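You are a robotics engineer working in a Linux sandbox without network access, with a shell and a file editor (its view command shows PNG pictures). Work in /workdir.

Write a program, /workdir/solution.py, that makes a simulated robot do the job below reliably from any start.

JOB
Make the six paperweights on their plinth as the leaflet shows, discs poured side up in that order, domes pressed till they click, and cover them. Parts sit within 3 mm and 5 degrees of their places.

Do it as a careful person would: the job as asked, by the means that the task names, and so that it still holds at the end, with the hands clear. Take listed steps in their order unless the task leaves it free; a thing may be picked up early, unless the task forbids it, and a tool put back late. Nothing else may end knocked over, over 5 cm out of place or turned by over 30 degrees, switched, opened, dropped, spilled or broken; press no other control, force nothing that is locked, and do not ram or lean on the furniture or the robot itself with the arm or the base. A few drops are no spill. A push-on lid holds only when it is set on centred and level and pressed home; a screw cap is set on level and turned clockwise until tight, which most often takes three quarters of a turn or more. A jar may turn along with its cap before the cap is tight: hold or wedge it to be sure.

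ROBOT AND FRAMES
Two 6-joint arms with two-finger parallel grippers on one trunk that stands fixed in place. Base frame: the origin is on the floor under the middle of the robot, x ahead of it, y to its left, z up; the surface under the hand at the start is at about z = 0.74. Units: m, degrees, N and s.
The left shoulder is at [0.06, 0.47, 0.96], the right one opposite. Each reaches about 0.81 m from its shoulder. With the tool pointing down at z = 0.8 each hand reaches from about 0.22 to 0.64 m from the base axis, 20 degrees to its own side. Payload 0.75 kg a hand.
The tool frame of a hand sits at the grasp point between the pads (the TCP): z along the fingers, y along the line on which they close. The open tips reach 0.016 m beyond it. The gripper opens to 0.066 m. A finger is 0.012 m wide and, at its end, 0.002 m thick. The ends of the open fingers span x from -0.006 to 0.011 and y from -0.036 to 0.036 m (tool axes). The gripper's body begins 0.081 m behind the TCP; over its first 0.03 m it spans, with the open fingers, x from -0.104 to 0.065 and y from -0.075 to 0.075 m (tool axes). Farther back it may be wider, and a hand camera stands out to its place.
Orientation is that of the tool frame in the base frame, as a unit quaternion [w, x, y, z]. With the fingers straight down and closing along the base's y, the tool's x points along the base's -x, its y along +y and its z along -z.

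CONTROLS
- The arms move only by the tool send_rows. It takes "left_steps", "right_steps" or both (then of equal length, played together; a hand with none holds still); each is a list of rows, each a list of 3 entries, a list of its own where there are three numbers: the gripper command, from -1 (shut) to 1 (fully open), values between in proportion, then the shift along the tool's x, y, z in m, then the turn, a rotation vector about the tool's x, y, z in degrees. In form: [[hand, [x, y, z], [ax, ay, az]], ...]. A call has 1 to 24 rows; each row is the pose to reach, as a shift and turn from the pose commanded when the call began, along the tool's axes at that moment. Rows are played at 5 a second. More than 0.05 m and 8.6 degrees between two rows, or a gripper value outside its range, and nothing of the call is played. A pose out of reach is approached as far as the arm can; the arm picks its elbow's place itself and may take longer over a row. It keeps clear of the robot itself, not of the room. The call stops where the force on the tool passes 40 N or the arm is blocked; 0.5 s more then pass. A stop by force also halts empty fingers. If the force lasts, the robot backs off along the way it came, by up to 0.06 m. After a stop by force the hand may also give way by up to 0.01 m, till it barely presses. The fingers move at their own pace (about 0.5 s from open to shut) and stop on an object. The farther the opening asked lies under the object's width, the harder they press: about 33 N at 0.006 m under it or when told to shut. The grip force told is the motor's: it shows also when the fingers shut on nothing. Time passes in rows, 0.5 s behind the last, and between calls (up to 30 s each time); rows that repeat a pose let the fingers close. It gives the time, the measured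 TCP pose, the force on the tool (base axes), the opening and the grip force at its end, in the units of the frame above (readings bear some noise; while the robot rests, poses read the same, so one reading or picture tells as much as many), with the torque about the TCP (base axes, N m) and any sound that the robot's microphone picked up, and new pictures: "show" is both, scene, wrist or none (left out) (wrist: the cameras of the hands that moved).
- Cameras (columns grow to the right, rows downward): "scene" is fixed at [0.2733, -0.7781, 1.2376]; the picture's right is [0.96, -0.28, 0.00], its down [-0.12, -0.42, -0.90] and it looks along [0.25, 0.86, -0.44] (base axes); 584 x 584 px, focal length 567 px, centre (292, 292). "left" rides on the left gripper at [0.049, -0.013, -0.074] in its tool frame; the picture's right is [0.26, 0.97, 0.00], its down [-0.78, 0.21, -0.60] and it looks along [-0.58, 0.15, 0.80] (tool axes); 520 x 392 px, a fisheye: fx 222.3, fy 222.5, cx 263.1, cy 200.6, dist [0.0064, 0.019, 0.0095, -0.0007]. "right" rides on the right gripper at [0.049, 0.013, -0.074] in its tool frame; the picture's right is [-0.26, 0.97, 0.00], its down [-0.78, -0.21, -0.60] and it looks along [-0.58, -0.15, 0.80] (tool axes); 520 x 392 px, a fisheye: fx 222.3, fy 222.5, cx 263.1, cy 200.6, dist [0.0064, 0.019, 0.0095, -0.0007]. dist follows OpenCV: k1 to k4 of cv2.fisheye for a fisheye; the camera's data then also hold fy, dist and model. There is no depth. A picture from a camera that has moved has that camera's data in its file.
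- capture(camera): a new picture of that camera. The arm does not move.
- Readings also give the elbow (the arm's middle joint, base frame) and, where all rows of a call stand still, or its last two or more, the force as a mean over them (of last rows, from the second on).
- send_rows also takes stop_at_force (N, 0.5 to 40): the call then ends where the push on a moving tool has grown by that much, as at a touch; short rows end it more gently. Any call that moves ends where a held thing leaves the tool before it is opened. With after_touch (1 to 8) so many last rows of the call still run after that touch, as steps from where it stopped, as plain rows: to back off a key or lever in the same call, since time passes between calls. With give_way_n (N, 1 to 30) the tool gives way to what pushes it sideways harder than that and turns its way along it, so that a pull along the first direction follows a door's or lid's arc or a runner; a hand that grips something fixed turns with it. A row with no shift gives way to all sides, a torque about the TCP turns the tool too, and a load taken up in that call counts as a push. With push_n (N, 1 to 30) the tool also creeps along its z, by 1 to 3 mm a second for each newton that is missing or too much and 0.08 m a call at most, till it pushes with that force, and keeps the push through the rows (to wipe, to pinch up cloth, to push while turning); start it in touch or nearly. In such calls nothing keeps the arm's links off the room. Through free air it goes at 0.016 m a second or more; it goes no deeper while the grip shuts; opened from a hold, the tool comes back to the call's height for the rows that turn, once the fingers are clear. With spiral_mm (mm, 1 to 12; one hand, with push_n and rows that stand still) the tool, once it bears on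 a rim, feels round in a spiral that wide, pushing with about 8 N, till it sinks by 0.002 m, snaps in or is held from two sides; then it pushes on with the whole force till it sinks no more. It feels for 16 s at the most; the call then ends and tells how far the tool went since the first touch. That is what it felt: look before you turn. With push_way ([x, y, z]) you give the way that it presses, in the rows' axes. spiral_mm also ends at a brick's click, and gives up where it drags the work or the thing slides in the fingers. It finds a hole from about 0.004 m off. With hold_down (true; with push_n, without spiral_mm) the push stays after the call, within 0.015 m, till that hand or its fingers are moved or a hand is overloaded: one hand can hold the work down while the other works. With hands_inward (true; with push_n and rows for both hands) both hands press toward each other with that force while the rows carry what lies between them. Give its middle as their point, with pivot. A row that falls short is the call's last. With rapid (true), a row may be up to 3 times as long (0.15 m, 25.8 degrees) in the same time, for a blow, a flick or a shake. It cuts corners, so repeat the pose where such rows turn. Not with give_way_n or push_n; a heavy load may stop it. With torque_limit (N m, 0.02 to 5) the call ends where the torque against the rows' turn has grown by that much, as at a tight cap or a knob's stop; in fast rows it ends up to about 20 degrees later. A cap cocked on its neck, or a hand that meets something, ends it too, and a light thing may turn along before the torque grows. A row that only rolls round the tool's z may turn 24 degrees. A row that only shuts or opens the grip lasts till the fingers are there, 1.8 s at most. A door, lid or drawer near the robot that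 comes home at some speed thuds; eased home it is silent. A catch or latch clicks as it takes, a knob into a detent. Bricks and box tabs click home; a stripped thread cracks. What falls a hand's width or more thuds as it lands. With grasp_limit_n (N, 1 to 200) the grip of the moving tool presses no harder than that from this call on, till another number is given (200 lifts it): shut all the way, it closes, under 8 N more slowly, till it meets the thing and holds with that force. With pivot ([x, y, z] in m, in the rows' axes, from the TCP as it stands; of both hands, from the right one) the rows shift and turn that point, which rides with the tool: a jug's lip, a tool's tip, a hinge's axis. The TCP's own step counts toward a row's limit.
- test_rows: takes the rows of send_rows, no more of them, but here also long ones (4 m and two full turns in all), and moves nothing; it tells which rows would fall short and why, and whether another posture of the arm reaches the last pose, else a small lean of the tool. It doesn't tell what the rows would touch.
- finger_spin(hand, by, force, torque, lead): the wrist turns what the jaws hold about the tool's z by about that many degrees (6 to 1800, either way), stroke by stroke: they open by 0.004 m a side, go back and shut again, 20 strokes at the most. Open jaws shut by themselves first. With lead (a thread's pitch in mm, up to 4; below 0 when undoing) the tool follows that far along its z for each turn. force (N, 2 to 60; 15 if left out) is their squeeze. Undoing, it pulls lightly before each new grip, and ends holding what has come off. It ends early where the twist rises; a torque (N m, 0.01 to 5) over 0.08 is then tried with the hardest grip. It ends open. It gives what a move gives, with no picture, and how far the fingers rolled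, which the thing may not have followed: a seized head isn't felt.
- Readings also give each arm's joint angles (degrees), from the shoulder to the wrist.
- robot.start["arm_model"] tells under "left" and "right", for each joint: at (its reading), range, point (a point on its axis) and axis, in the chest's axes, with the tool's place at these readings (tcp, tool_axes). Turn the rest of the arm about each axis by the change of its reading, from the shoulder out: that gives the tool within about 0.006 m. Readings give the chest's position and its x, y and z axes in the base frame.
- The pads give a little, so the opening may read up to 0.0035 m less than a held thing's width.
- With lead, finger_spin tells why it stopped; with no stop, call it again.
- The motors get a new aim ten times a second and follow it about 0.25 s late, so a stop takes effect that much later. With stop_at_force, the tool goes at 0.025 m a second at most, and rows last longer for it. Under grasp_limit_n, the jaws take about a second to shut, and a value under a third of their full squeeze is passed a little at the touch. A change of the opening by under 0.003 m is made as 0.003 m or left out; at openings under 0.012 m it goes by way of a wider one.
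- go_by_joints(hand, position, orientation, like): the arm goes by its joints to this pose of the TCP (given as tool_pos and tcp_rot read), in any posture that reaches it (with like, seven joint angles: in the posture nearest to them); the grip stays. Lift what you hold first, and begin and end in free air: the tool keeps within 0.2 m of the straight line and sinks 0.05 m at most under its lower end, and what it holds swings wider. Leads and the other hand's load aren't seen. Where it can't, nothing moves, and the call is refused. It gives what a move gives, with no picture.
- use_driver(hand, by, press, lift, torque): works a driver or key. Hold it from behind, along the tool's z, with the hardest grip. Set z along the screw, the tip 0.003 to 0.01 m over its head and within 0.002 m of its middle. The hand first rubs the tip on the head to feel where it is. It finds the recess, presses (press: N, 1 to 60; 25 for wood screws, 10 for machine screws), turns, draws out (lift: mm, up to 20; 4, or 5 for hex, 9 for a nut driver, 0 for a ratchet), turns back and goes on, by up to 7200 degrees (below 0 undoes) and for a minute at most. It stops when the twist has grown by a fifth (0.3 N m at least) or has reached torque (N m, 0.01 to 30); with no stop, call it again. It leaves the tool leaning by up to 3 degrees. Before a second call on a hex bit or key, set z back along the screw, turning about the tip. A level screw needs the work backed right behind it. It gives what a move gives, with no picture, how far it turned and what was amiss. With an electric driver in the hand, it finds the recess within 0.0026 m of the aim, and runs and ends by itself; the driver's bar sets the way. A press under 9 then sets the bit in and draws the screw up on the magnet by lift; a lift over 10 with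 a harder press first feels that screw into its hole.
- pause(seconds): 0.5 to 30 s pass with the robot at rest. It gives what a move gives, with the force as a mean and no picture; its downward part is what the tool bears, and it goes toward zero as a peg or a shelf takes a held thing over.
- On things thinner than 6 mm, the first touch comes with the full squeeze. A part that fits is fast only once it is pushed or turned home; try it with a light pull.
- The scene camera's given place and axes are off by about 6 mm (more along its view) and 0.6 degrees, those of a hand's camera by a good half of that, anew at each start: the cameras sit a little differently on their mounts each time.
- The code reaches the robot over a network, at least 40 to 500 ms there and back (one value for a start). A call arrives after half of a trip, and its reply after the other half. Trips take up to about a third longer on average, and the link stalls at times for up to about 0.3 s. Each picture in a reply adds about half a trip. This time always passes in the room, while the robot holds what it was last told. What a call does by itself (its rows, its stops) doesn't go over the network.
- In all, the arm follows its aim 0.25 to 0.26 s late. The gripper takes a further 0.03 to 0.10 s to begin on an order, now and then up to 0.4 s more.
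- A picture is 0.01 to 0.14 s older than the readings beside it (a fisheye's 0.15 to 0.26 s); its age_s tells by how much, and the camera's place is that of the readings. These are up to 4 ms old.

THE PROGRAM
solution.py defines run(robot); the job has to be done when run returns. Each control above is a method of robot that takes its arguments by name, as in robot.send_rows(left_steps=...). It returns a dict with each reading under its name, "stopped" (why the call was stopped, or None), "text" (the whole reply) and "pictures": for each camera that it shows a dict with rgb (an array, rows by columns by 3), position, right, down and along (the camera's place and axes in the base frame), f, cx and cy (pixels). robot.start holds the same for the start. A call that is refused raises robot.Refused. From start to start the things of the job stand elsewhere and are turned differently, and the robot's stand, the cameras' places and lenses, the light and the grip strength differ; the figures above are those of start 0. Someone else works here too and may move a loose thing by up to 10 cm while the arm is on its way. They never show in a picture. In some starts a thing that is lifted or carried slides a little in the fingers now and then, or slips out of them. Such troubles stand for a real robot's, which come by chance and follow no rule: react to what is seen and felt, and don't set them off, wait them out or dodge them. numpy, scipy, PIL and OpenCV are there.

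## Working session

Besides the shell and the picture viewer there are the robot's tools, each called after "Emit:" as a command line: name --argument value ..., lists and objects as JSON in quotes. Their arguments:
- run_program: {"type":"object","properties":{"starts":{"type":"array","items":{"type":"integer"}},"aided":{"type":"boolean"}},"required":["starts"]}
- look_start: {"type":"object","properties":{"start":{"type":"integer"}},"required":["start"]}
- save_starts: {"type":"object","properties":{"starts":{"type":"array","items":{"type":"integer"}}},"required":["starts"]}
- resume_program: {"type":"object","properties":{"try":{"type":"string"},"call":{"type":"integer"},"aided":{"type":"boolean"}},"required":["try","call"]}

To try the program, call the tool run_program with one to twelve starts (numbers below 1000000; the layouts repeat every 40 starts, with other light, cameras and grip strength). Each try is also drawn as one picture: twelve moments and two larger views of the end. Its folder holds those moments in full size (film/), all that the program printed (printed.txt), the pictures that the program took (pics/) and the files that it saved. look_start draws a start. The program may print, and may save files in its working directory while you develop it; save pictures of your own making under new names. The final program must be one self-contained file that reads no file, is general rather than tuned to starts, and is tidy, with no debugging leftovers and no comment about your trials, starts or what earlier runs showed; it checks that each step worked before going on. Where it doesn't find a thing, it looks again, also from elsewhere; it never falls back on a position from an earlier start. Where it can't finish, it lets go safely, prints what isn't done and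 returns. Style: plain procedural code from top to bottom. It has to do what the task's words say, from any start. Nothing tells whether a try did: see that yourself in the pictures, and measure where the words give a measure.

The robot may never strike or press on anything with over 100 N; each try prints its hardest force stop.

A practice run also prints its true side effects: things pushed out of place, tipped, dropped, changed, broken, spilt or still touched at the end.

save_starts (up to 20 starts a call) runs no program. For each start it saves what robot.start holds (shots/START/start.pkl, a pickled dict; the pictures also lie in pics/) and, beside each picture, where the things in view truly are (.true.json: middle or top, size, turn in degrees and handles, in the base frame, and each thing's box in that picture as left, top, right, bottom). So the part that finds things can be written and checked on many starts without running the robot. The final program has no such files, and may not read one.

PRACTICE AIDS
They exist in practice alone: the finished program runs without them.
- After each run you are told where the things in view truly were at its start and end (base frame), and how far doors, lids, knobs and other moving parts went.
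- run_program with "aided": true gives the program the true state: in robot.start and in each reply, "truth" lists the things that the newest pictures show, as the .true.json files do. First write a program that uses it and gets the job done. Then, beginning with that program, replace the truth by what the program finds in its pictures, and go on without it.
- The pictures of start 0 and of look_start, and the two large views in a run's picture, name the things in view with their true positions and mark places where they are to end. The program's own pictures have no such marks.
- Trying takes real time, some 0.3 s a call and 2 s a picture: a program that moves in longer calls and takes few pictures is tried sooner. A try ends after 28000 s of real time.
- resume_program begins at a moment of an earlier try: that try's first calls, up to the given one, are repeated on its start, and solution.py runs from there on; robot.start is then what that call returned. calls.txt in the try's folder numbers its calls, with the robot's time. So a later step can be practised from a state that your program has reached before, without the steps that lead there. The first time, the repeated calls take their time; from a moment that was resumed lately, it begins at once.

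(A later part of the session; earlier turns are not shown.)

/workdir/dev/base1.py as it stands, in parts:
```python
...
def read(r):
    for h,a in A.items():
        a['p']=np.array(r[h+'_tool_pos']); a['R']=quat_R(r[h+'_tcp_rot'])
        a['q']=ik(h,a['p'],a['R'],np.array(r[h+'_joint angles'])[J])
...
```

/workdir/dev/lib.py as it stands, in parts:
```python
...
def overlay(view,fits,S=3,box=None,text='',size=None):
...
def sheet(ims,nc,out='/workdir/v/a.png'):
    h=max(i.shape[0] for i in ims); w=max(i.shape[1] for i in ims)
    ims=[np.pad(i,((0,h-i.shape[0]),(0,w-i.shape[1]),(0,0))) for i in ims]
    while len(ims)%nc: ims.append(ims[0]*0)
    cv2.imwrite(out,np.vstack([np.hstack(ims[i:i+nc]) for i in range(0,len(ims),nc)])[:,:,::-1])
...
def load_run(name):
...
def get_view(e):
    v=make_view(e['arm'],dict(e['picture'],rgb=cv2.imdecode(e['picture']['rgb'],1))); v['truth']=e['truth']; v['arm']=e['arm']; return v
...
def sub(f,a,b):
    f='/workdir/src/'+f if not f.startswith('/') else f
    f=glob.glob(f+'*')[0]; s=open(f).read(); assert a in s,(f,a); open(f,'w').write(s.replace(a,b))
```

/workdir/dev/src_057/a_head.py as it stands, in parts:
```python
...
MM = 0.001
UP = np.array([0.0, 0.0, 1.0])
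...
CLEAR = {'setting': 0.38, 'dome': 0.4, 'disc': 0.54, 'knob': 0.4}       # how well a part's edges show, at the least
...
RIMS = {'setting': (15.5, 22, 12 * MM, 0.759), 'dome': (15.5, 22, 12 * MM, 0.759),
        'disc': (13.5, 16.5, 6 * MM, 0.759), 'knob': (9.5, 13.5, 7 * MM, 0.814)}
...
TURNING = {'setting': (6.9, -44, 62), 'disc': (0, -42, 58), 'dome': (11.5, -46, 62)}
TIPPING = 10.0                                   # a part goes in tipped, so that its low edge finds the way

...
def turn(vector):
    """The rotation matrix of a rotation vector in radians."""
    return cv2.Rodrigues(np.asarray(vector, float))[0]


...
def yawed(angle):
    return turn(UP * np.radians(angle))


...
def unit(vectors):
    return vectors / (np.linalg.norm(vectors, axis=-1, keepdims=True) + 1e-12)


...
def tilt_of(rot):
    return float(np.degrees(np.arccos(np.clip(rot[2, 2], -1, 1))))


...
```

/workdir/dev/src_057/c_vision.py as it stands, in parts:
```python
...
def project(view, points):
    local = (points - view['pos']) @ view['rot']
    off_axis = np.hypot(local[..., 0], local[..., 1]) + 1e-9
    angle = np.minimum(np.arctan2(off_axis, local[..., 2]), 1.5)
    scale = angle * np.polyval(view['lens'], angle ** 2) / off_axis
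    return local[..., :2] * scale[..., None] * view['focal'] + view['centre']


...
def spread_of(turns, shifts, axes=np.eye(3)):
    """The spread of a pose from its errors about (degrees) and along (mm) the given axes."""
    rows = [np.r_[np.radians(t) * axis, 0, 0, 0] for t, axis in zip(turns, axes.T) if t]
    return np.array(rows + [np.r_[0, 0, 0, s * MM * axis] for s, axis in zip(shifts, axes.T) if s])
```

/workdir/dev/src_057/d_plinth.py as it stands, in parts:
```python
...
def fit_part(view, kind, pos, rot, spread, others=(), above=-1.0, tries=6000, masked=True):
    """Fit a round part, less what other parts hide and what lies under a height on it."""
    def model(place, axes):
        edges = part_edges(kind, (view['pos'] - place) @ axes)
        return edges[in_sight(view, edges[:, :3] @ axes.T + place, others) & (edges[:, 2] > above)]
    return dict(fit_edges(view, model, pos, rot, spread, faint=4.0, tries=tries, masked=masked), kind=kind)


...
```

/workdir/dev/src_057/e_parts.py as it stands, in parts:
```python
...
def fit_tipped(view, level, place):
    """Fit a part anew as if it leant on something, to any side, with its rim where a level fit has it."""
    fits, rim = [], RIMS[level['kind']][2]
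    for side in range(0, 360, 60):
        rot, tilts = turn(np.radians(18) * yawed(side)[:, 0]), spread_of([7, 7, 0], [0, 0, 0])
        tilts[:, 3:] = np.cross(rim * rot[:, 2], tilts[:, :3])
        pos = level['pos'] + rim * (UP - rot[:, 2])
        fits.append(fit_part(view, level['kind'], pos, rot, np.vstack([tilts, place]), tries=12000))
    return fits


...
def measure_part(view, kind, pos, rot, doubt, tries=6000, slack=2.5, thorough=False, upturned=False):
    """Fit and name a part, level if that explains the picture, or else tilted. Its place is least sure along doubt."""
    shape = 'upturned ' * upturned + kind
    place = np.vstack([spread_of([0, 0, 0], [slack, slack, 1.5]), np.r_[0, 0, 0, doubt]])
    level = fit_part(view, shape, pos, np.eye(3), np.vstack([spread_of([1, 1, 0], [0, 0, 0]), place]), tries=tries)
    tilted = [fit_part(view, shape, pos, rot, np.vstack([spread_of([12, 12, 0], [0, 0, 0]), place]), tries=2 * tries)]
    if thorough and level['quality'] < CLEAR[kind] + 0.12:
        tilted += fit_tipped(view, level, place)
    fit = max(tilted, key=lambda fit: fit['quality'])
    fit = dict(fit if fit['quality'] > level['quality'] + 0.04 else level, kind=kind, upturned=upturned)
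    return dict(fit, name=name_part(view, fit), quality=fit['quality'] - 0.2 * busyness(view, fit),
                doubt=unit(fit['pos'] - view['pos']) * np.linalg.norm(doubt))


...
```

```bash
cd /workdir; grep -v "   miss\|misfit\|hangs\|plinth" runs/058_start122/log.txt | cut -c1-220; awk '/c16[0-9] |c17[0-9] |c18[0-9] |c19[0-9] /' runs/057_start132/log.txt | grep -v "   miss" | cut -c1-330 | head -70
```

```text
c386 v-1 ===== cover
c387 v0 survey knob ((knob [721.4 -241.9 804.6] 0.724))
c388 v1 cover knob 0.634 [721.4 -243.5 805.6] [1.05 1.48] 90.8 0.3 235 (0.265 0.245 0.215 0.202 0.211 0.217 0.227 0.203 0.641 0.645 0.647 0.396 0.22 0.213 0.209 0.233 0.209 0.233)
c389 v2 hover knob  0.628 93 [-0.69 -0.58 1.27] [720.9 -244.0 806.7] tilt 0.85 (-2.05e-17 42.0) 0.123
c392 v2 shut [0.68 -0.29 0.77] 21.0 plan [5.40 0.34 15.2]
c396 v2 ===== cover
c397 v3 survey knob ((knob [678.8 -249.0 805.1] 0.803))
c398 v4 cover knob 0.662 [679.2 -249.4 805.1] [1.01 1.28] 90.5 0.336 219 (0.296 0.299 0.189 0.192 0.201 0.194 0.196 0.191 0.683 0.685 0.685 0.216 0.212 0.203 0.198 0.217 0.202 0.184)
c399 v5 hover knob  0.638 87 [0.06 0.06 0.73] [679.4 -249.2 805.5] tilt 0.384 (3.73e-15 28.0) 0.127
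c404 v5 shut [-1.14 0.05 -0.61] 21.0 plan [6.21 -0.06 16.8]
c408 v8 twist [-0.06 -0.82 0.08] [-0.71 1.25 17.2]
c417 v12 twist [0.56 -0.73 -0.20] [-1.08 0.22 15.7]
c424 v16 twist [0.08 -0.09 0.15] [-0.16 0.93 17.0]
c430 v20 twist [0.05 0.07 0.35] [-1.46 0.45 17.1]
c431 v21 twist [0.03 -0.42 0.20] [-1.20 0.42 16.7]
c441 v25 cover knob 0.407 [330.6 4.69 819.6] [0.37 0.94] -154.6 7.1 209 (0.488)
c441 v25 level 0.728 0.488
c441 v25 ===== cover
c442 v26 hover knob  0.608 65 [-1.15 -0.46 -0.54] [329.5 4.32 819.0] tilt 26.5 (1.02e-14 -0) 0.174
c443 v27 hover knob  0.6 90 [-1.00 -1.49 -5.06] [328.5 2.83 813.9] tilt 0.7 (1.5 25.5) 0.156
c444 v28 hover knob  0.752 70 [0.35 0.40 -1.50] [328.9 3.23 812.4] tilt 0.33 (1.03e-15 -0) 0.124
c447 v28 shut [-0.29 0.25 0.56] 21.0 plan [3.26 -0.26 14.4]
c448 v30 twist [0.63 0.01 -0.30] [0.49 0.38 16.4]
c451 v32 down [-0.15 -0.43 -0.74]
c454 v33 cover knob 0.683 [326.9 2.81 812.2] [0.53 0.96] -156.4 0.314 208 (0.709)
c454 v33 level 0.708 0.709
c162 v59    held 0.668 69 [4.07 -0.19 21.4] tilt [-0.04 8.15 -0.03]
c162 v59    plinth 0.632 134 [0.49 -0.07 0.16] tilt 0.625
c162 v59    foot 0.56 70 [-0.86 0.76 0.00]
c162 v59 gap disc blue [1.06 -0.09 7.64]
c162 v59 stroke 1 along -1.1 off 1.1 depth 2.5 tilt 8.1
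c164 v60    held 0.586 69 [4.17 -0.24 21.2] tilt [0.02 6.99 -0.03]
c164 v60    plinth 0.595 129 [-0.03 -0.06 -0.08] tilt 0.56
c164 v60    foot 0.589 52 [-1.21 -0.08 0.00]
c164 v60 gap disc blue [-0.80 0.27 7.07]
c164 v60 stroke 2.5 along 0.796 off 0.842 depth 2.8 tilt 7.0
c167 v61    plinth 0.693 208 [0.04 0.29 -0.02] tilt 0.813
c167 v61 placed True disc blue blue (0.784 44 [-0.38 -0.23 0.39] 1.21e-06) (0.789 44 [-0.70 -0.75 1.26] 2.0)
c167 v61    foot 0.457 148 [-1.45 0.18 0.00]
c167 v61 ===== disc yellow
c168 v62 survey yellow ((yellow [551.7 -213.5 753.3] 0.657) (teal [499.4 -279.8 748.6] 0.719) (purple [489.7 -155.5 754.0] 0.746) (orange [555.9 -275.4 753.0] 0.602) (orange [599.9 -380.4 755.2] 0.371) (orange [544.0 -149.6 749.5] 0.348) (pink [396.9 -47.5 768.0] 0.358) (orange [494.4 -212.6 746.8] 0.351) (orange [458.7 -88.1 75
c169 v63 hover yellow  0.688 68 [0.35 1.10 0.95] [552.0 -212.4 754.3] tilt 0.349 (1.26e-15 -0) 0.145
c172 v63 shut [-0.32 -1.17 0.30] 28.1 plan [3.32 1.16 20.0]
c173 v63 REPLY stopped in row 16 (right hand): the held thing left the tool; the commanded pose is now the measured one (stopped in row 16 (right hand): the held thing left the tool; the commanded pose is now the measured one) (2.6 5.6 1.3)
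c173 v63 SLIP [266.1 -26.1 839.2]
c173 v63 ===== disc yellow
c174 v63 ANCHOR right [0.04 -0.07 0.01 0.21 -0.22 -0.20]
c176 v64    plinth 0.697 217 [-0.78 -1.14 -0.20] tilt 0.92
c176 v64 placed False disc yellow None (0.473 44 [-1.55 -1.45 -0.52] 1.21e-06) (0.556 44 [-1.20 -1.26 -1.50] 1.8)
c177 v65    plinth 0.656 237 [0.17 0.11 -0.20] tilt 0.454
c177 v65 placed False disc yellow None (0.457 44 [-0.00 -2.31 -0.26] 1.48e-06) (0.376 44 [-0.19 0.64 3.04] 2.5)
c178 v66    plinth 0.715 216 [-0.02 0.43 0.22] tilt 0.809
c178 v66 placed False disc yellow None (0.373 44 [-0.76 -0.43 0.08] 1.21e-06) (0.545 44 [-1.08 -1.39 5.28] 5.9)
c178 v66 ===== disc yellow
c179 v67 survey yellow ((yellow [309.3 -45.9 767.5] 0.653) (pink [399.6 -37.7 767.6] 0.572) (orange [446.9 -82.3 752.9] 0.352) (purple [473.0 -155.6 754.3] 0.531) (teal [373.6 67.9 763.3] 0.44) (orange [344.4 69.5 769.8] 0.271) (orange [454.9 -120.4 755.5] 0.371) (orange [344.0 116.1 748.8] 0.299) (pink [432.5 35.4 767.3] 0.578)
c180 v68 closer yellow [308.1 -44.4 767.5] 0.527 0.0928
c181 v69 survey yellow ((teal [499.1 -279.8 749.1] 0.688) (purple [489.7 -155.5 753.6] 0.709) (orange [556.0 -275.8 752.6] 0.579) (orange [601.4 -381.5 752.9] 0.366) (pink [699.3 -46.6 748.4] 0.428) (orange [544.3 -150.8 754.5] 0.348) (orange [458.8 -87.7 750.9] 0.362) (pink [399.0 -52.1 769.1] 0.452) (orange [494.7 -212.4 745.1
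c182 v70 survey yellow ((purple [489.8 -151.6 750.1] 0.615) (orange [557.3 -273.8 752.6] 0.745) (orange [699.9 -270.5 750.4] 0.717) (orange [550.3 -145.6 746.3] 0.429) (teal [762.2 -405.4 752.5] 0.387) (orange [553.4 -207.0 748.1] 0.275) (teal [727.4 -407.8 749.3] 0.434) (orange [492.8 -214.9 751.3] 0.501) (teal [505.9 -270.4 75
c183 v71 survey yellow ((teal [499.5 -279.1 752.6] 0.724) (yellow [613.1 -569.6 752.4] 0.529) (orange [604.3 -396.2 751.1] 0.41) (orange [677.3 -433.3 755.2] 0.313) (orange [560.1 -510.7 754.0] 0.262) (orange [554.3 -218.7 753.1] 0.401) (orange [601.3 -342.8 755.4] 0.27))
c184 v72 survey yellow ((teal [499.2 -281.2 750.4] 0.751) (purple [490.6 -156.9 752.1] 0.771) (orange [556.7 -278.2 751.5] 0.607) (orange [537.6 -154.7 751.5] 0.3) (orange [353.4 -74.0 750.8] 0.503) (pink [246.9 -197.7 752.7] 0.542) (orange [273.0 -78.2 749.8] 0.404) (orange [540.4 -214.2 751.6] 0.298) (orange [306.8 -73.6 751.8
c185 v73 survey yellow ((purple [489.1 -156.0 751.5] 0.657) (blue [327.1 -26.9 765.9] 0.643) (pink [395.4 -31.5 764.8] 0.666) (orange [551.4 -269.4 747.1] 0.474) (yellow [495.9 -270.6 749.4] 0.442) (orange [488.4 -210.2 753.9] 0.334) (orange [347.4 129.6 750.7] 0.307) (orange [542.8 -146.2 751.8] 0.327) (orange [544.9 -205.9 752
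c186 v74 survey yellow ((pink [706.0 -32.3 744.6] 0.464) (pink [462.6 43.8 752.1] 0.407) (orange [546.3 -145.8 754.3] 0.304) (orange [547.7 -212.1 753.5] 0.373) (orange [723.9 -161.3 749.8] 0.327) (orange [702.5 -64.4 756.2] 0.281) (orange [569.1 -237.5 753.9] 0.273) (orange [750.2 -155.4 751.3] 0.291))
c187 v75 survey yellow ((yellow [308.5 -44.5 768.1] 0.687) (pink [399.8 -35.0 766.9] 0.63) (blue [334.0 -30.5 763.1] 0.544) (purple [488.6 -157.9 752.0] 0.759) (pink [433.7 25.2 768.6] 0.496) (teal [498.2 -283.2 749.6] 0.696) (orange [482.5 -212.3 751.6] 0.321) (orange [457.7 -122.7 753.7] 0.352) (orange [411.6 -7.21 766.8] 0.29
c188 v76 closer yellow [307.5 -40.4 758.5] 0.615 12.7
c189 v77 survey yellow ((teal [502.0 -280.8 750.0] 0.795) (purple [243.9 -206.8 751.2] 0.44) (orange [474.3 -325.9 752.8] 0.404) (orange [254.1 -509.8 751.9] 0.252) (orange [418.4 -512.4 753.6] 0.294))
c190 v78 survey yellow ((yellow [307.1 -46.7 772.2] 0.498) (pink [397.6 -36.8 767.2] 0.553) (blue [331.4 -32.3 767.1] 0.516) (pink [427.7 30.9 768.6] 0.478) (orange [450.2 -81.5 749.1] 0.324) (orange [342.6 109.4 754.1] 0.415) (orange [231.4 -58.9 762.9] 0.37) (orange [450.8 -114.0 751.8] 0.422) (orange [232.5 49.2 765.5] 0.291)
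c191 v79 closer yellow [308.0 -44.5 767.7] 0.581 0.54
c192 v80 hover yellow  0.615 54 [0.60 -1.20 4.50] [308.6 -45.7 772.2] tilt 14.7 (-29.9 1.7) 0.189
c193 v81 hover yellow  0.497 63 [-0.63 0.38 2.30] [307.9 -45.3 774.5] tilt 26.6 (-29.5 11.3) 0.185
c193 v81 SETBACK the disc is not where it was seen
c193 v81 ===== disc yellow
c194 v82 survey yellow ((yellow [308.3 -44.8 765.7] 0.616) (purple [487.1 -158.2 753.5] 0.681) (pink [396.6 -35.8 765.7] 0.636) (blue [330.3 -35.1 772.7] 0.621) (pink [449.1 41.3 751.6] 0.511) (orange [447.7 -79.9 752.2] 0.333) (teal [382.1 68.3 765.5] 0.38) (yellow [286.6 -62.9 773.6] 0.282) (orange [457.7 -120.1 755.3] 0.36) (
c195 v83 closer yellow [307.5 -40.6 759.8] 0.642 12.9
c196 v84 survey yellow ((teal [499.5 -279.8 748.7] 0.703) (purple [490.1 -155.1 752.4] 0.729) (orange [555.8 -275.7 753.0] 0.616) (orange [603.1 -380.0 753.3] 0.444) (orange [544.8 -150.5 749.9] 0.304) (pink [397.1 -49.8 770.2] 0.39) (pink [695.5 -50.4 751.5] 0.466) (orange [458.1 -88.4 752.8] 0.358) (orange [493.5 -213.2 749.8]
c197 v85 survey yellow ((purple [490.2 -152.3 752.1] 0.597) (orange [557.4 -273.7 752.0] 0.722) (orange [699.3 -270.3 752.1] 0.711) (orange [550.6 -149.0 749.9] 0.332) (orange [551.4 -207.7 750.9] 0.251) (teal [760.8 -409.3 752.8] 0.303) (teal [726.0 -406.2 748.5] 0.412) (teal [505.5 -269.9 759.3] 0.63) (orange [492.1 -214.5 751
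c198 v86 survey yellow ((teal [500.1 -279.5 752.6] 0.731) (yellow [613.1 -569.2 753.4] 0.477) (orange [604.5 -397.0 751.9] 0.422) (orange [672.6 -435.6 758.4] 0.383) (orange [560.9 -510.5 754.2] 0.292) (orange [600.5 -344.3 756.8] 0.26))
c199 v87 survey yellow ((teal [498.8 -281.3 751.7] 0.757) (purple [492.0 -155.6 750.1] 0.781) (orange [557.2 -277.7 751.1] 0.627) (orange [324.6 -78.5 754.7] 0.385) (orange [353.5 -77.3 751.9] 0.369) (pink [247.2 -197.7 753.1] 0.538) (orange [532.8 -156.7 753.6] 0.342) (orange [272.5 -78.0 750.1] 0.453) (orange [306.8 -75.3 753.
```

```bash
cd /workdir; cat > /tmp/t1.py <<'E'
exec(open('/workdir/dev/lib.py').read())
V,K=load_run('057_start132')
ims=[]
for n in (64,65,66,68,76,79,80,81):
    v=get_view(V[n])
    p=project(v,np.array([[0.308,-0.045,0.775]]))[0].astype(int)
    x0=int(np.clip(p[0]-60,0,400)); y0=int(np.clip(p[1]-60,0,272))
    ims.append(overlay(v,[],3,(x0,y0,x0+120,y0+120),n))
sheet(ims,4)
E
python3 /tmp/t1.py; sed -n 1,200p src/c_vision.py
```

```text
# ---------------------------------------------------------------- pictures

def make_view(arm, picture):
    """A picture with the best known place of its camera."""
    pos, rot = tool_pose(arm)
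    view = dict(image=cv2.GaussianBlur(picture['rgb'].astype(np.float32), (0, 0), 0.6),
                focal=np.array([picture['f'], picture['fy']]), centre=np.array([picture['cx'], picture['cy']]),
                lens=np.r_[picture['dist'][::-1], 1.0], joints=arm['joints'].copy(), opening=arm['opening'],
                tool_pos=pos, tool_rot=rot, pos=pos + rot @ arm['eye'], rot=rot @ arm['eye_axes'])
    view['free'] = free_pixels(view, arm['held'])
    view['glare'] = cv2.erode((view['image'].min(2) > 238).astype(np.uint8), np.ones((3, 3), np.uint8))
    return view


def project(view, points):
    local = (points - view['pos']) @ view['rot']
    off_axis = np.hypot(local[..., 0], local[..., 1]) + 1e-9
    angle = np.minimum(np.arctan2(off_axis, local[..., 2]), 1.5)
    scale = angle * np.polyval(view['lens'], angle ** 2) / off_axis
    return local[..., :2] * scale[..., None] * view['focal'] + view['centre']


def sample(image, pixels, mode=cv2.INTER_LINEAR):
    grid = pixels.astype(np.float32)
    return cv2.remap(image, grid if grid.ndim == 3 else grid[None], None, mode)


def is_free(view, points):
    return sample(view['free'], project(view, points), cv2.INTER_NEAREST).reshape(points.shape[:-1]) > 0


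def free_pixels(view, held):
    """The mask of the pixels that show the room: within the lens's circle, past the fingers and what they hold."""
    free = np.zeros(view['image'].shape[:2], np.uint8)
    cv2.circle(free, tuple(int(c) for c in view['centre']), 240, 1, -1)
    free[:4] = free[-4:] = 0
    for side in (-1, 1):
        corners = (FINGER_OUTLINE * MM + [0, view['opening'] / 2, 0]) * [1, side, 1]
        outline = np.concatenate([np.linspace(a, b, 8) for a, b in zip(corners, np.roll(corners, -1, 0))])
        pixels = project(view, outline @ view['tool_rot'].T + view['tool_pos']).round().astype(np.int32)
        cv2.fillPoly(free, [pixels], 0)
        cv2.polylines(free, [pixels], True, 0, 7)
    if held:
        rings = [circle_edges((radius + 2) * MM, z * MM, 24)[:, :3]
                 for radius, *heights in SHAPES[held['kind']]['hull'] for z in heights]
        pixels = project(view, (np.vstack(rings) @ held['rot'].T + held['pos']) @ view['tool_rot'].T + view['tool_pos'])
        cv2.fillConvexPoly(free, cv2.convexHull(pixels.round().astype(np.int32)), 0)
    return free


def top_view(view, centre, half, z, step=MM):
    """The picture laid onto the level z: colours, what is seen of it, and each cell's place."""
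    x, y = np.meshgrid(*[c + np.arange(-h, h, step) for c, h in zip(centre, half)], indexing='ij')
    cells = np.stack([x, y, np.full_like(x, z)], -1)
    return sample(view['image'], project(view, cells)), is_free(view, cells), cells


# An edge model has a row for each point: its place, the edge's direction, and 1 if the picture is
# brighter to the left of that direction as seen from above, -1 if darker, 0 if it may be either.

def line_edges(a, b, count, sign=0):
    a, b = np.asarray(a, float), np.asarray(b, float)
    points = a + (np.arange(count)[:, None] + 0.5) / count * (b - a)
    return np.c_[points, np.tile(unit(b - a), (count, 1)), np.full(count, sign)]


def circle_edges(radius, z, count, sign=0, centre=(0.0, 0.0)):
    angle = (np.arange(count) + 0.5) * 2 * np.pi / count
    c, s, none = np.cos(angle), np.sin(angle), np.zeros(count)
    return np.stack([centre[0] + radius * c, centre[1] + radius * s, none + z, -s, c, none, none + sign], 1)


def box_edges(half, z, counts, sign=0):
    corners = [np.r_[half * way, z] for way in ((-1, -1), (1, -1), (1, 1), (-1, 1))]
    return np.vstack([line_edges(corners[i], corners[(i + 1) % 4], counts[i % 2], sign) for i in range(4)])


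def edge_evidence(view, image, points, tangents, signs, reach, faint):
    """For each point, how much the picture looks like its edge at each quarter pixel across it."""
    pixels = project(view, points)
    along = unit(project(view, points + tangents * 0.1 * MM) - pixels)
    across = np.stack([along[:, 1], -along[:, 0]], 1)
    steps = np.arange(-4 * reach - 3, 4 * reach + 4) / 4
    grid = pixels[:, None] + steps[:, None] * across[:, None]
    strip = sum(sample(image, grid + k * along[:, None], cv2.INTER_CUBIC) for k in (-1, 0, 1)) / 3
    slope = (strip[:, 6:] - strip[:, :-6]).reshape(len(points), len(steps) - 6, -1) / 1.5
    slope = np.where(signs[:, None] == 0, np.sqrt((slope ** 2).mean(2)), np.maximum(0, slope.mean(2) * signs[:, None]))
    crest = ndimage.maximum_filter1d(slope, 13, axis=1) + 1e-6
    evidence = slope / (slope + faint) * (slope / crest) ** 3
    evidence[:, [0, -1]] = 0
    return pixels, across, evidence


def best_shift(evidence, gain, start, tries):
    """The change of the parameters, in standard deviations, that lays the most points on edges."""
    random = np.random.default_rng(0)
    weights, axes = np.linalg.eigh(gain.T @ gain / len(gain))
    rows = np.arange(len(gain)) * evidence.shape[1]
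    middle, last = evidence.shape[1] // 2, evidence.shape[1] - 1
    best = np.zeros((1, gain.shape[1]))
    for stride, blur in ((middle / 10, 1.0), (1.5, 0.7), (0.8, 0.4), (0.4, 0.25), (0.2, 0.25), (0.07, 0.25)):
        table = ndimage.gaussian_filter1d(evidence, 4 * blur, axis=1).ravel()
        width = 1 / np.sqrt(np.maximum(weights, 0) / stride ** 2 + 1 / min(1.2, stride) ** 2)
        count = tries if len(best) == 1 else tries // 4
        trial = best[np.arange(count) % len(best)] + random.standard_normal((count, len(width))) * width @ axes.T
        trial = np.vstack([best, trial])
        index = np.clip(trial @ (4 * gain.T) + (middle + 0.5), 0, last).astype(np.int32)
        score = 0.5 * table[index + rows].sum(1) - 0.5 * ((trial + start) ** 2).sum(1)
        best = trial[np.argsort(-score)[:30]]
    return best[0]


def fit_edges(view, model, pos, rot, spread, image=None, faint=4.0, tries=4000, masked=True):
    """Move an edge model till it lies on the picture's edges.

    model(pos, rot) gives the edges that can be seen at that pose. The rows of spread are the ways in
    which the pose may be off (turn and shift, base axes), each by one standard deviation.
    Gives the pose, how well its edges show (0 to 1), and how many of its points were in view.
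    """
    image = view['image'] if image is None else image
    state = np.zeros(len(spread))
    found = dict(pos=pos, rot=rot, quality=0.0, count=0)
    for most in (40, 6, 3):
        edges = model(found['pos'], found['rot'])
        arms, tangents = edges[:, :3] @ found['rot'].T, edges[:, 3:6] @ found['rot'].T
        keep = is_free(view, arms + found['pos']) if masked and len(edges) else np.ones(len(edges), bool)
        if keep.sum() < 12:
            return dict(found, quality=0.0, count=0)
        points, arms = arms[keep] + found['pos'], arms[keep]
        moves = np.cross(spread[:, None, :3], arms) + spread[:, None, 3:]
        slides = (project(view, points + 0.01 * moves) - project(view, points)) * 100
        reach = int(np.clip(2.5 * np.sqrt((slides ** 2).sum((0, 2)).mean()) + 2, 3, most))
        pixels, across, evidence = edge_evidence(view, image, points, tangents[keep], edges[keep, 6], reach, faint)
        gain = (slides * across).sum(2).T
        shift = best_shift(evidence, gain, state, tries if most > 6 else min(tries, 2400))
        state = state + shift
        index = np.clip(4 * (gain @ shift + reach) + 0.5, 0, 8 * reach).astype(int)
        change = state @ spread
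        telling = sample(view['glare'], pixels + across * (gain @ shift)[:, None], cv2.INTER_NEAREST)[0] == 0
        found = dict(pos=pos + change[3:], rot=turn(change[:3]) @ rot, count=int(telling.sum()),
                     quality=float(evidence[np.arange(len(points)), index] @ telling / max(telling.sum(), 1)))
    found['edges'] = edges[keep]  #DBG
    return found


def spread_of(turns, shifts, axes=np.eye(3)):
    """The spread of a pose from its errors about (degrees) and along (mm) the given axes."""
    rows = [np.r_[np.radians(t) * axis, 0, 0, 0] for t, axis in zip(turns, axes.T) if t]
    return np.array(rows + [np.r_[0, 0, 0, s * MM * axis] for s, axis in zip(shifts, axes.T) if s])
```

View /workdir/v/a.png

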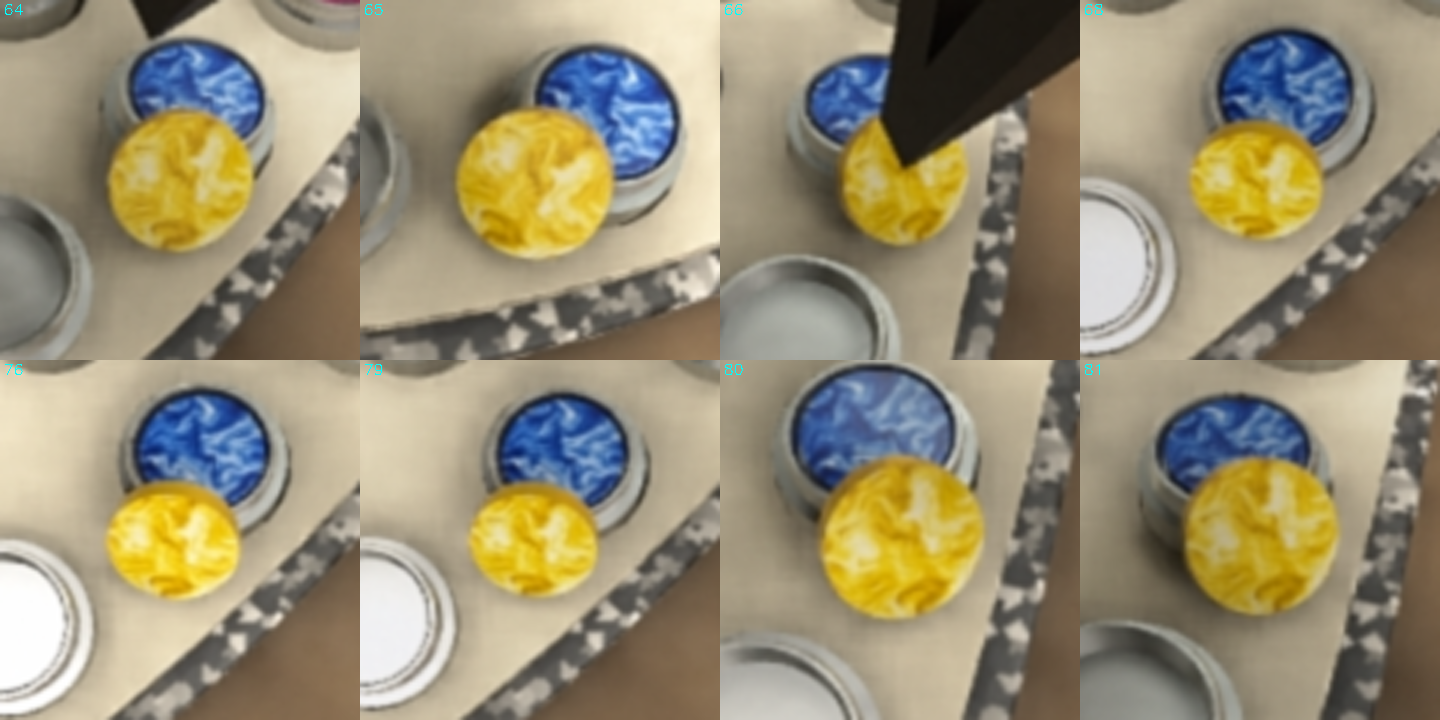

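```bash
cd /workdir; cat > /tmp/t2.py <<'E'
exec(open('/workdir/dev/lib.py').read())
V,K=load_run('057_start132')
ims=[]
def tipped(view, level, place, angles=(18,40)):
    fits, rim = [], RIMS[level['kind']][2]
    for angle in angles:
      for side in range(0, 360, 60 if angle<30 else 45):
        rot, tilts = turn(np.radians(angle) * yawed(side)[:, 0]), spread_of([7, 7, 0], [0, 0, 0])
        tilts[:, 3:] = np.cross(rim * rot[:, 2], tilts[:, :3])
        pos = level['pos'] + rim * (UP - rot[:, 2])
        fits.append(fit_part(view, level['kind'], pos, rot, np.vstack([tilts, place]), tries=12000))
    return fits
for n in (64,65,68,76,79,80,81,83):
    v=get_view(V[n])
    pos=np.array([0.3085,-0.045,0.7675]); doubt=10*MM*unit(pos-v['pos'])
    place = np.vstack([spread_of([0, 0, 0], [3.3,3.3, 1.5]), np.r_[0, 0, 0, doubt]])
    level = fit_part(v, 'disc', pos, np.eye(3), np.vstack([spread_of([1, 1, 0], [0, 0, 0]), place]), tries=30000)
    t=time.time()
    fits=sorted(tipped(v,level,place),key=lambda f:-f['quality'])
    print(n,'level %.2f'%level['quality'],level['pos']/MM,'t %.1f'%(time.time()-t))
    for f in fits[:4]: print('    %.2f'%f['quality'],f['count'],(f['pos']+3.5*MM*f['rot'][:,2])/MM,'%.0f'%tilt_of(f['rot']),f['rot'][:,2])
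    p=project(v,np.array([[0.308,-0.045,0.775]]))[0].astype(int)
    x0=int(np.clip(p[0]-60,0,400)); y0=int(np.clip(p[1]-60,0,272))
    ims.append(overlay(v,[fits[0]],3,(x0,y0,x0+120,y0+120),n))
sheet(ims,4)
E
python3 /tmp/t2.py; sed -n 1,75p src/d_plinth.py
```

```text
64 level 0.49 [309.   -45.2  766.86] t 0.3
    0.72 64 [306.72 -46.65 777.03] 36 [-0.59 -0.06  0.81]
    0.72 54 [306.44 -46.48 776.68] 26 [-0.4  -0.18  0.9 ]
    0.71 66 [306.64 -46.26 776.88] 39 [-0.5  -0.39  0.77]
    0.69 66 [306.42 -46.88 776.97] 26 [-0.43 -0.02  0.9 ]
65 level 0.59 [306.13 -46.85 775.27] t 0.3
    0.76 51 [306.57 -46.58 776.97] 21 [-0.32 -0.18  0.93]
    0.76 64 [306.59 -46.36 777.71] 37 [-0.43 -0.42  0.8 ]
    0.76 64 [306.1  -46.54 777.69] 22 [-0.19 -0.32  0.93]
    0.73 56 [306.61 -46.81 777.67] 31 [-0.49 -0.16  0.86]
68 level 0.56 [308.13 -44.47 768.18] t 0.3
    0.71 71 [307.57 -45.05 774.39] 46 [-0.55 -0.46  0.7 ]
    0.58 70 [307.12 -45.49 776.41] 12 [0.17 0.12 0.98]
    0.58 71 [307.77 -44.8  774.32] 27 [ 0.45 -0.03  0.89]
    0.58 55 [308.27 -44.45 771.7 ] 18 [-0.26 -0.17  0.95]
76 level 0.54 [307.49 -44.98 769.12] t 0.3
    0.74 71 [307.   -45.41 775.71] 46 [-0.55 -0.46  0.69]
    0.62 66 [307.81 -41.49 763.2 ] 12 [ 0.07 -0.19  0.98]
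    0.62 64 [307.8  -44.57 771.33] 17 [-0.21 -0.2   0.96]
    0.60 64 [307.91 -41.23 763.27] 19 [-0.03 -0.32  0.95]
79 level 0.57 [307.84 -44.51 768.02] t 0.3
    0.72 71 [307.17 -45.18 774.42] 46 [-0.55 -0.45  0.7 ]
    0.63 66 [307.76 -41.26 763.26] 11 [ 0.08 -0.18  0.98]
    0.61 70 [307.92 -44.42 773.11] 10 [-0.12  0.13  0.98]
    0.60 56 [307.94 -41.23 763.07] 16 [-0.02 -0.27  0.96]
80 level 0.55 [307.45 -46.13 773.29] t 0.3
    0.72 69 [307.13 -46.23 777.28] 47 [-0.56 -0.47  0.69]
    0.64 54 [307.66 -45.85 775.63] 15 [-0.25 -0.08  0.97]
    0.63 56 [308.02 -46.11 775.9 ] 31 [-0.52 -0.05  0.85]
    0.60 65 [307.54 -46.3  776.13] 18 [-0.3   0.07  0.95]
81 level 0.44 [311.39 -43.96 763.47] t 0.3
    0.69 67 [306.32 -45.65 778.29] 45 [-0.54 -0.46  0.71]
    0.68 55 [306.94 -45.96 777.68] 39 [-0.63 -0.04  0.77]
    0.62 69 [305.91 -46.05 778.67] 41 [-0.54  0.36  0.76]
    0.60 65 [306.98 -45.69 776.55] 28 [-0.44 -0.15  0.89]
83 level 0.56 [307.77 -44.38 766.92] t 0.3
    0.72 71 [307.15 -44.98 774.18] 46 [-0.55 -0.46  0.7 ]
    0.63 66 [307.7  -41.42 763.25] 13 [ 0.08 -0.22  0.97]
    0.60 57 [307.83 -41.14 763.41] 18 [-0.02 -0.31  0.95]
    0.59 70 [306.83 -45.18 773.61] 11 [0.13 0.14 0.98]

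# ---------------------------------------------------------------- edge models

def crosses_cylinder(points, eye, radius, low, high):
    """Whether the lines from the points to the eye pass through an upright cylinder about the origin."""
    way = eye - points
    rise = np.maximum(way[:, 2], 1e-6)
    first, last = np.maximum((low - points[:, 2]) / rise, 0), np.minimum((high - points[:, 2]) / rise, 1)
    nearest = -(points[:, :2] * way[:, :2]).sum(1) / ((way[:, :2] ** 2).sum(1) + 1e-12)
    closest = points[:, :2] + np.clip(nearest, first, last)[:, None] * way[:, :2]
    return (last > first) & (np.linalg.norm(closest, axis=1) < radius)


def in_sight(view, points, others):
    """Which points are not hidden by the given parts."""
    clear = np.ones(len(points), bool)
    for other in others:
        local, eye = (points - other['pos']) @ other['rot'], (view['pos'] - other['pos']) @ other['rot']
        for radius, low, high in np.array(SHAPES[other['kind']]['hull']) * MM:
            clear &= ~crosses_cylinder(local, eye, radius + 0.3 * MM, low, high + 0.3 * MM)
    return clear


def part_edges(kind, eye, count=44):
    """The circles and flanks of a round part that face an eye, all from the middle of its underside."""
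    shape = SHAPES[kind]
    edges = [circle_edges(r * MM, z * MM, count) for r, z in shape['circles']]
    for radius, low, high in np.array(shape['solids']) * MM:
        if np.hypot(*eye[:2]) > 1.5 * radius:
            for way in (-1, 1):
                angle = np.arctan2(eye[1], eye[0]) + way * np.arccos(radius / np.hypot(*eye[:2]))
                x, y = radius * np.cos(angle), radius * np.sin(angle)
                edges.append(line_edges([x, y, low], [x, y, high], count // 14))
    edges = np.vstack(edges)
    points, hidden = edges[:, :3], np.zeros(len(edges), bool)
    for radius, low, high in np.array(shape['solids']) * MM:
        hidden |= crosses_cylinder(points, eye, radius - 0.03 * MM, low, high - 0.03 * MM)
    if 'bore' in shape:
        mouth = points + (eye - points) * ((high - points[:, 2]) / (eye[2] - points[:, 2]))[:, None]
        inside = np.hypot(*points[:, :2].T) < (shape['bore'] + 0.1) * MM
        hidden[inside] = np.hypot(*mouth[inside, :2].T) > (shape['bore'] + 0.01) * MM
    return edges[~hidden]


def fit_part(view, kind, pos, rot, spread, others=(), above=-1.0, tries=6000, masked=True):
    """Fit a round part, less what other parts hide and what lies under a height on it."""
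    def model(place, axes):
        edges = part_edges(kind, (view['pos'] - place) @ axes)
        return edges[in_sight(view, edges[:, :3] @ axes.T + place, others) & (edges[:, 2] > above)]
    return dict(fit_edges(view, model, pos, rot, spread, faint=4.0, tries=tries, masked=masked), kind=kind)


def slot_centre(colour):
    return np.r_[PLACES[colour], 0] * MM


def parts_on(pos, rot, made):
    """The parts that stand on the plinth; made lists, by colour, the kinds that are in place."""
    return [dict(kind=kind, colour=colour, rot=rot,
                 pos=pos + rot @ (slot_centre(colour) + (SEAT_HEIGHT[kind] - RECESS_DEPTH) * UP))
            for colour, kinds in made.items() for kind in kinds if kind != 'disc']


def fit_plinth(view, pos, rot, spread, made):
    """Fit the plate's edge and the rims of the recesses, less what the parts hide."""
    rims = [circle_edges(RECESS_RADIUS, 0, 36, -1, slot_centre(colour)) for colour in PLACES]
    edges = np.vstack([box_edges(PLATE_HALF, 0, (56, 38), 1)] + rims)

    def model(place, axes):
        return edges[in_sight(view, edges[:, :3] @ axes.T + place, parts_on(place, axes, made))]
    finished = sum(len(kinds) for kinds in made.values()) == 18       # the cover may then dim the plate
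    return fit_edges(view, model, pos, rot, spread, view['image'].min(2), faint=2.5 if finished else 5.0, tries=16000)


# ---------------------------------------------------------------- finding the plinth
```

View /workdir/v/a.png

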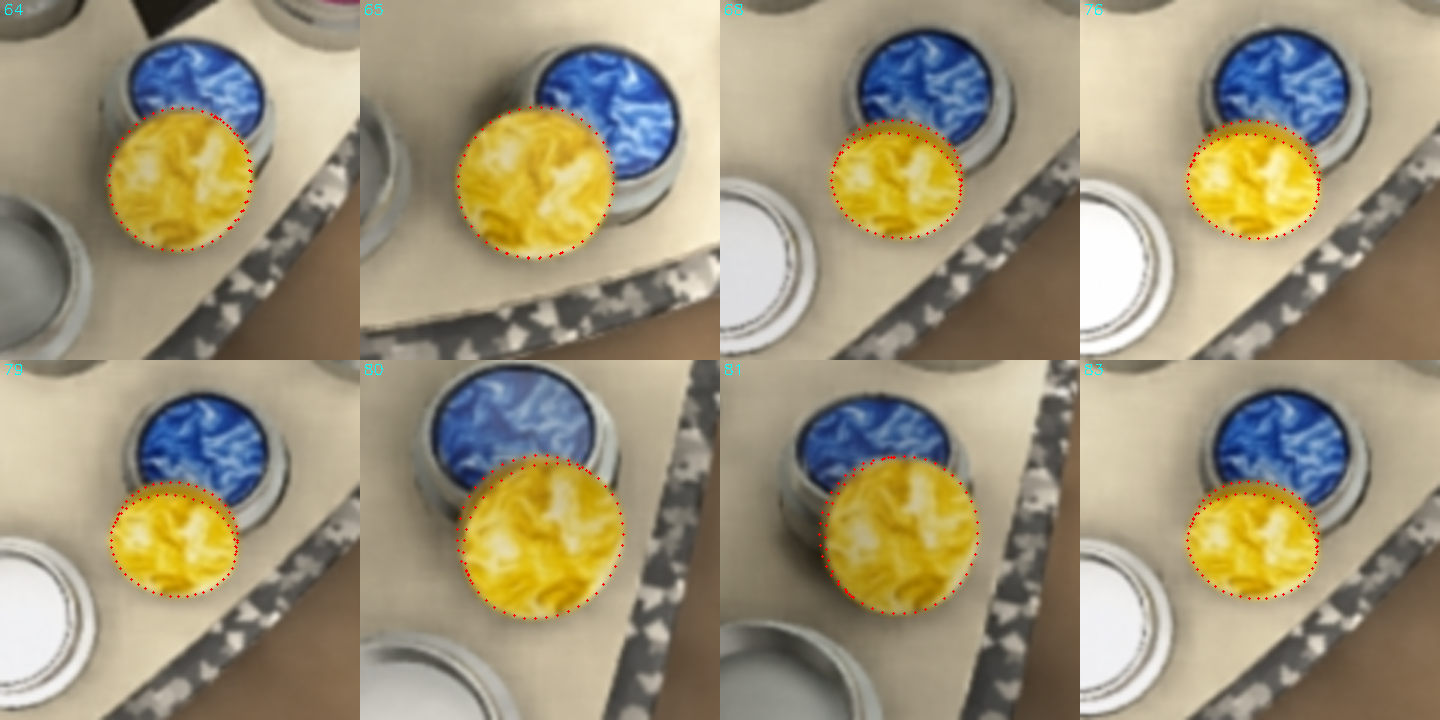

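```bash
cd /workdir; cp -r src dev/src_058; python3 - <<'E'
exec(open('/workdir/dev/lib.py').read())
sub('e_','''    for side in range(0, 360, 60):
        rot, tilts = turn(np.radians(18) * yawed(side)[:, 0]), spread_of([7, 7, 0], [0, 0, 0])
''','''    for tilt, side in [(18, side) for side in range(0, 360, 60)] + [(40, side) for side in range(0, 360, 45)]:
        rot, tilts = turn(np.radians(tilt) * yawed(side)[:, 0]), spread_of([7, 7, 0], [0, 0, 0])
''')
sub('e_','''    if thorough and level['quality'] < CLEAR[kind] + 0.12:''','''    if thorough and max(level['quality'], tilted[0]['quality'] * (tilt_of(rot) > STEEP)) < CLEAR[kind] + 0.12:''')
sub('a_','''TIPPING = 10.0 ''','''STEEP = 25.0                                     # the hand follows the tilt of a leaning part no farther than this
TIPPING = 10.0 ''')
E
cat > /tmp/t3.py <<'E'
exec(open('/workdir/dev/lib.py').read())
from multiprocessing import Pool
def one(d):
    name=os.path.basename(d); V,K=load_run(name); out=[]; n=0; m=0
    for k in K:
        if k['tag']!='hover': continue
        f=k['fit']; kind=f['kind']
        if f['upturned']: continue
        n+=1
        if f['quality']>CLEAR[kind]+0.22: continue
        m+=1
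        v=get_view(V[k['n']])
        g=measure_part(v,kind,f['pos'],np.eye(3),5*MM*unit(f['pos']-v['pos']),30000,3.3,thorough=True)
        if tilt_of(g['rot'])>6 or tilt_of(f['rot'])>6: out.append('%s v%d %s old q%.2f t%.0f  new q%.2f t%.0f %s'%(name,k['n'],kind,f['quality'],tilt_of(f['rot']),g['quality'],tilt_of(g['rot']),(g['pos']-f['pos'])/MM))
    return out,n,m
ds=[d for d in sorted(glob.glob('/workdir/runs/05[1-7]_start*')) if os.path.exists(d+'/views.pkl')]
N=M=0
with Pool(4) as p:
    for o,n,m in p.imap(one,ds):
        N+=n;M+=m
        for l in o: print(l)
print(N,M)
E
nproc; time OMP_NUM_THREADS=1 OPENBLAS_NUM_THREADS=1 python3 /tmp/t3.py
```

```text
2
051_start80 v65 disc old q0.67 t16  new q0.64 t0 [-1.13 -0.45  0.94]
051_start87 v50 setting old q0.38 t22  new q0.38 t21 [-0.11  0.08  0.29]
051_start88 v46 setting old q0.39 t20  new q0.41 t24 [ 0.33 -2.55 -2.42]
051_start91 v61 disc old q0.50 t17  new q0.51 t14 [ 0.1  -0.89 -1.32]
051_start91 v62 disc old q0.55 t19  new q0.77 t1 [ 2.22 -1.79 12.1 ]
054_start120 v62 disc old q0.68 t4  new q0.67 t28 [1.43 0.1  1.15]
054_start122 v72 disc old q0.70 t18  new q0.65 t0 [-0.89  0.52 -0.18]
054_start122 v74 disc old q0.69 t16  new q0.66 t0 [-0.63  0.53 -0.46]
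054_start123 v87 dome old q0.59 t20  new q0.59 t18 [-0.16  0.05 -0.09]
054_start123 v88 dome old q0.59 t20  new q0.59 t20 [ 0.03 -0.22 -0.04]
054_start125 v18 setting old q0.59 t22  new q0.58 t24 [ 0.39 -0.07 -0.06]
054_start125 v19 setting old q0.34 t20  new q0.38 t21 [ 0.25  0.41 -0.15]
054_start125 v69 disc old q0.61 t0  new q0.66 t16 [ 0.61  0.46 -0.37]
054_start127 v46 setting old q0.41 t21  new q0.41 t21 [ 0.25 -0.01 -0.49]
054_start128 v45 setting old q0.58 t29  new q0.58 t29 [ 1.03  1.1  -0.63]
054_start128 v46 setting old q0.59 t33  new q0.61 t33 [ 6.11  3.71 -3.88]
054_start128 v104 dome old q0.58 t9  new q0.58 t10 [ 0.   -0.27  0.01]
054_start98 v125 dome old q0.55 t19  new q0.55 t18 [ 0.23 -0.4  -0.19]
054_start98 v127 dome old q0.52 t17  new q0.49 t0 [ 1.44  0.7  -3.49]
054_start99 v16 setting old q0.45 t24  new q0.45 t25 [ 0.48  0.34 -0.2 ]
054_start99 v17 setting old q0.26 t24  new q0.31 t24 [ 0.4   0.16 -0.45]
054_start99 v25 setting old q0.39 t23  new q0.40 t22 [ 0.08  0.07 -0.26]
054_start99 v26 setting old q0.34 t24  new q0.32 t24 [ 0.12 -0.12 -0.24]
054_start99 v73 disc old q0.67 t18  new q0.68 t29 [ 0.81 -0.45  1.07]
057_start132 v45 setting old q0.40 t23  new q0.41 t23 [-0.06 -0.01 -0.02]
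057_start132 v80 disc old q0.61 t15  new q0.62 t46 [0.51 1.13 2.54]
057_start132 v81 disc old q0.50 t27  new q0.57 t45 [-0.18  1.22  1.8 ]
057_start133 v15 setting old q0.20 t23  new q0.23 t43 [1.59 1.86 0.47]
057_start134 v82 dome old q0.62 t22  new q0.62 t21 [-0.17 -0.05  0.02]
057_start139 v16 setting old q0.39 t25  new q0.39 t25 [ 0.15  0.24 -0.16]
057_start139 v17 setting old q0.33 t25  new q0.37 t24 [-0.13 -0.29 -0.47]
057_start162 v95 dome old q0.61 t20  new q0.62 t21 [ 0.2   0.09 -0.2 ]
793 522
real	1m26.243s
user	2m31.111s
sys	0m17.229s
```

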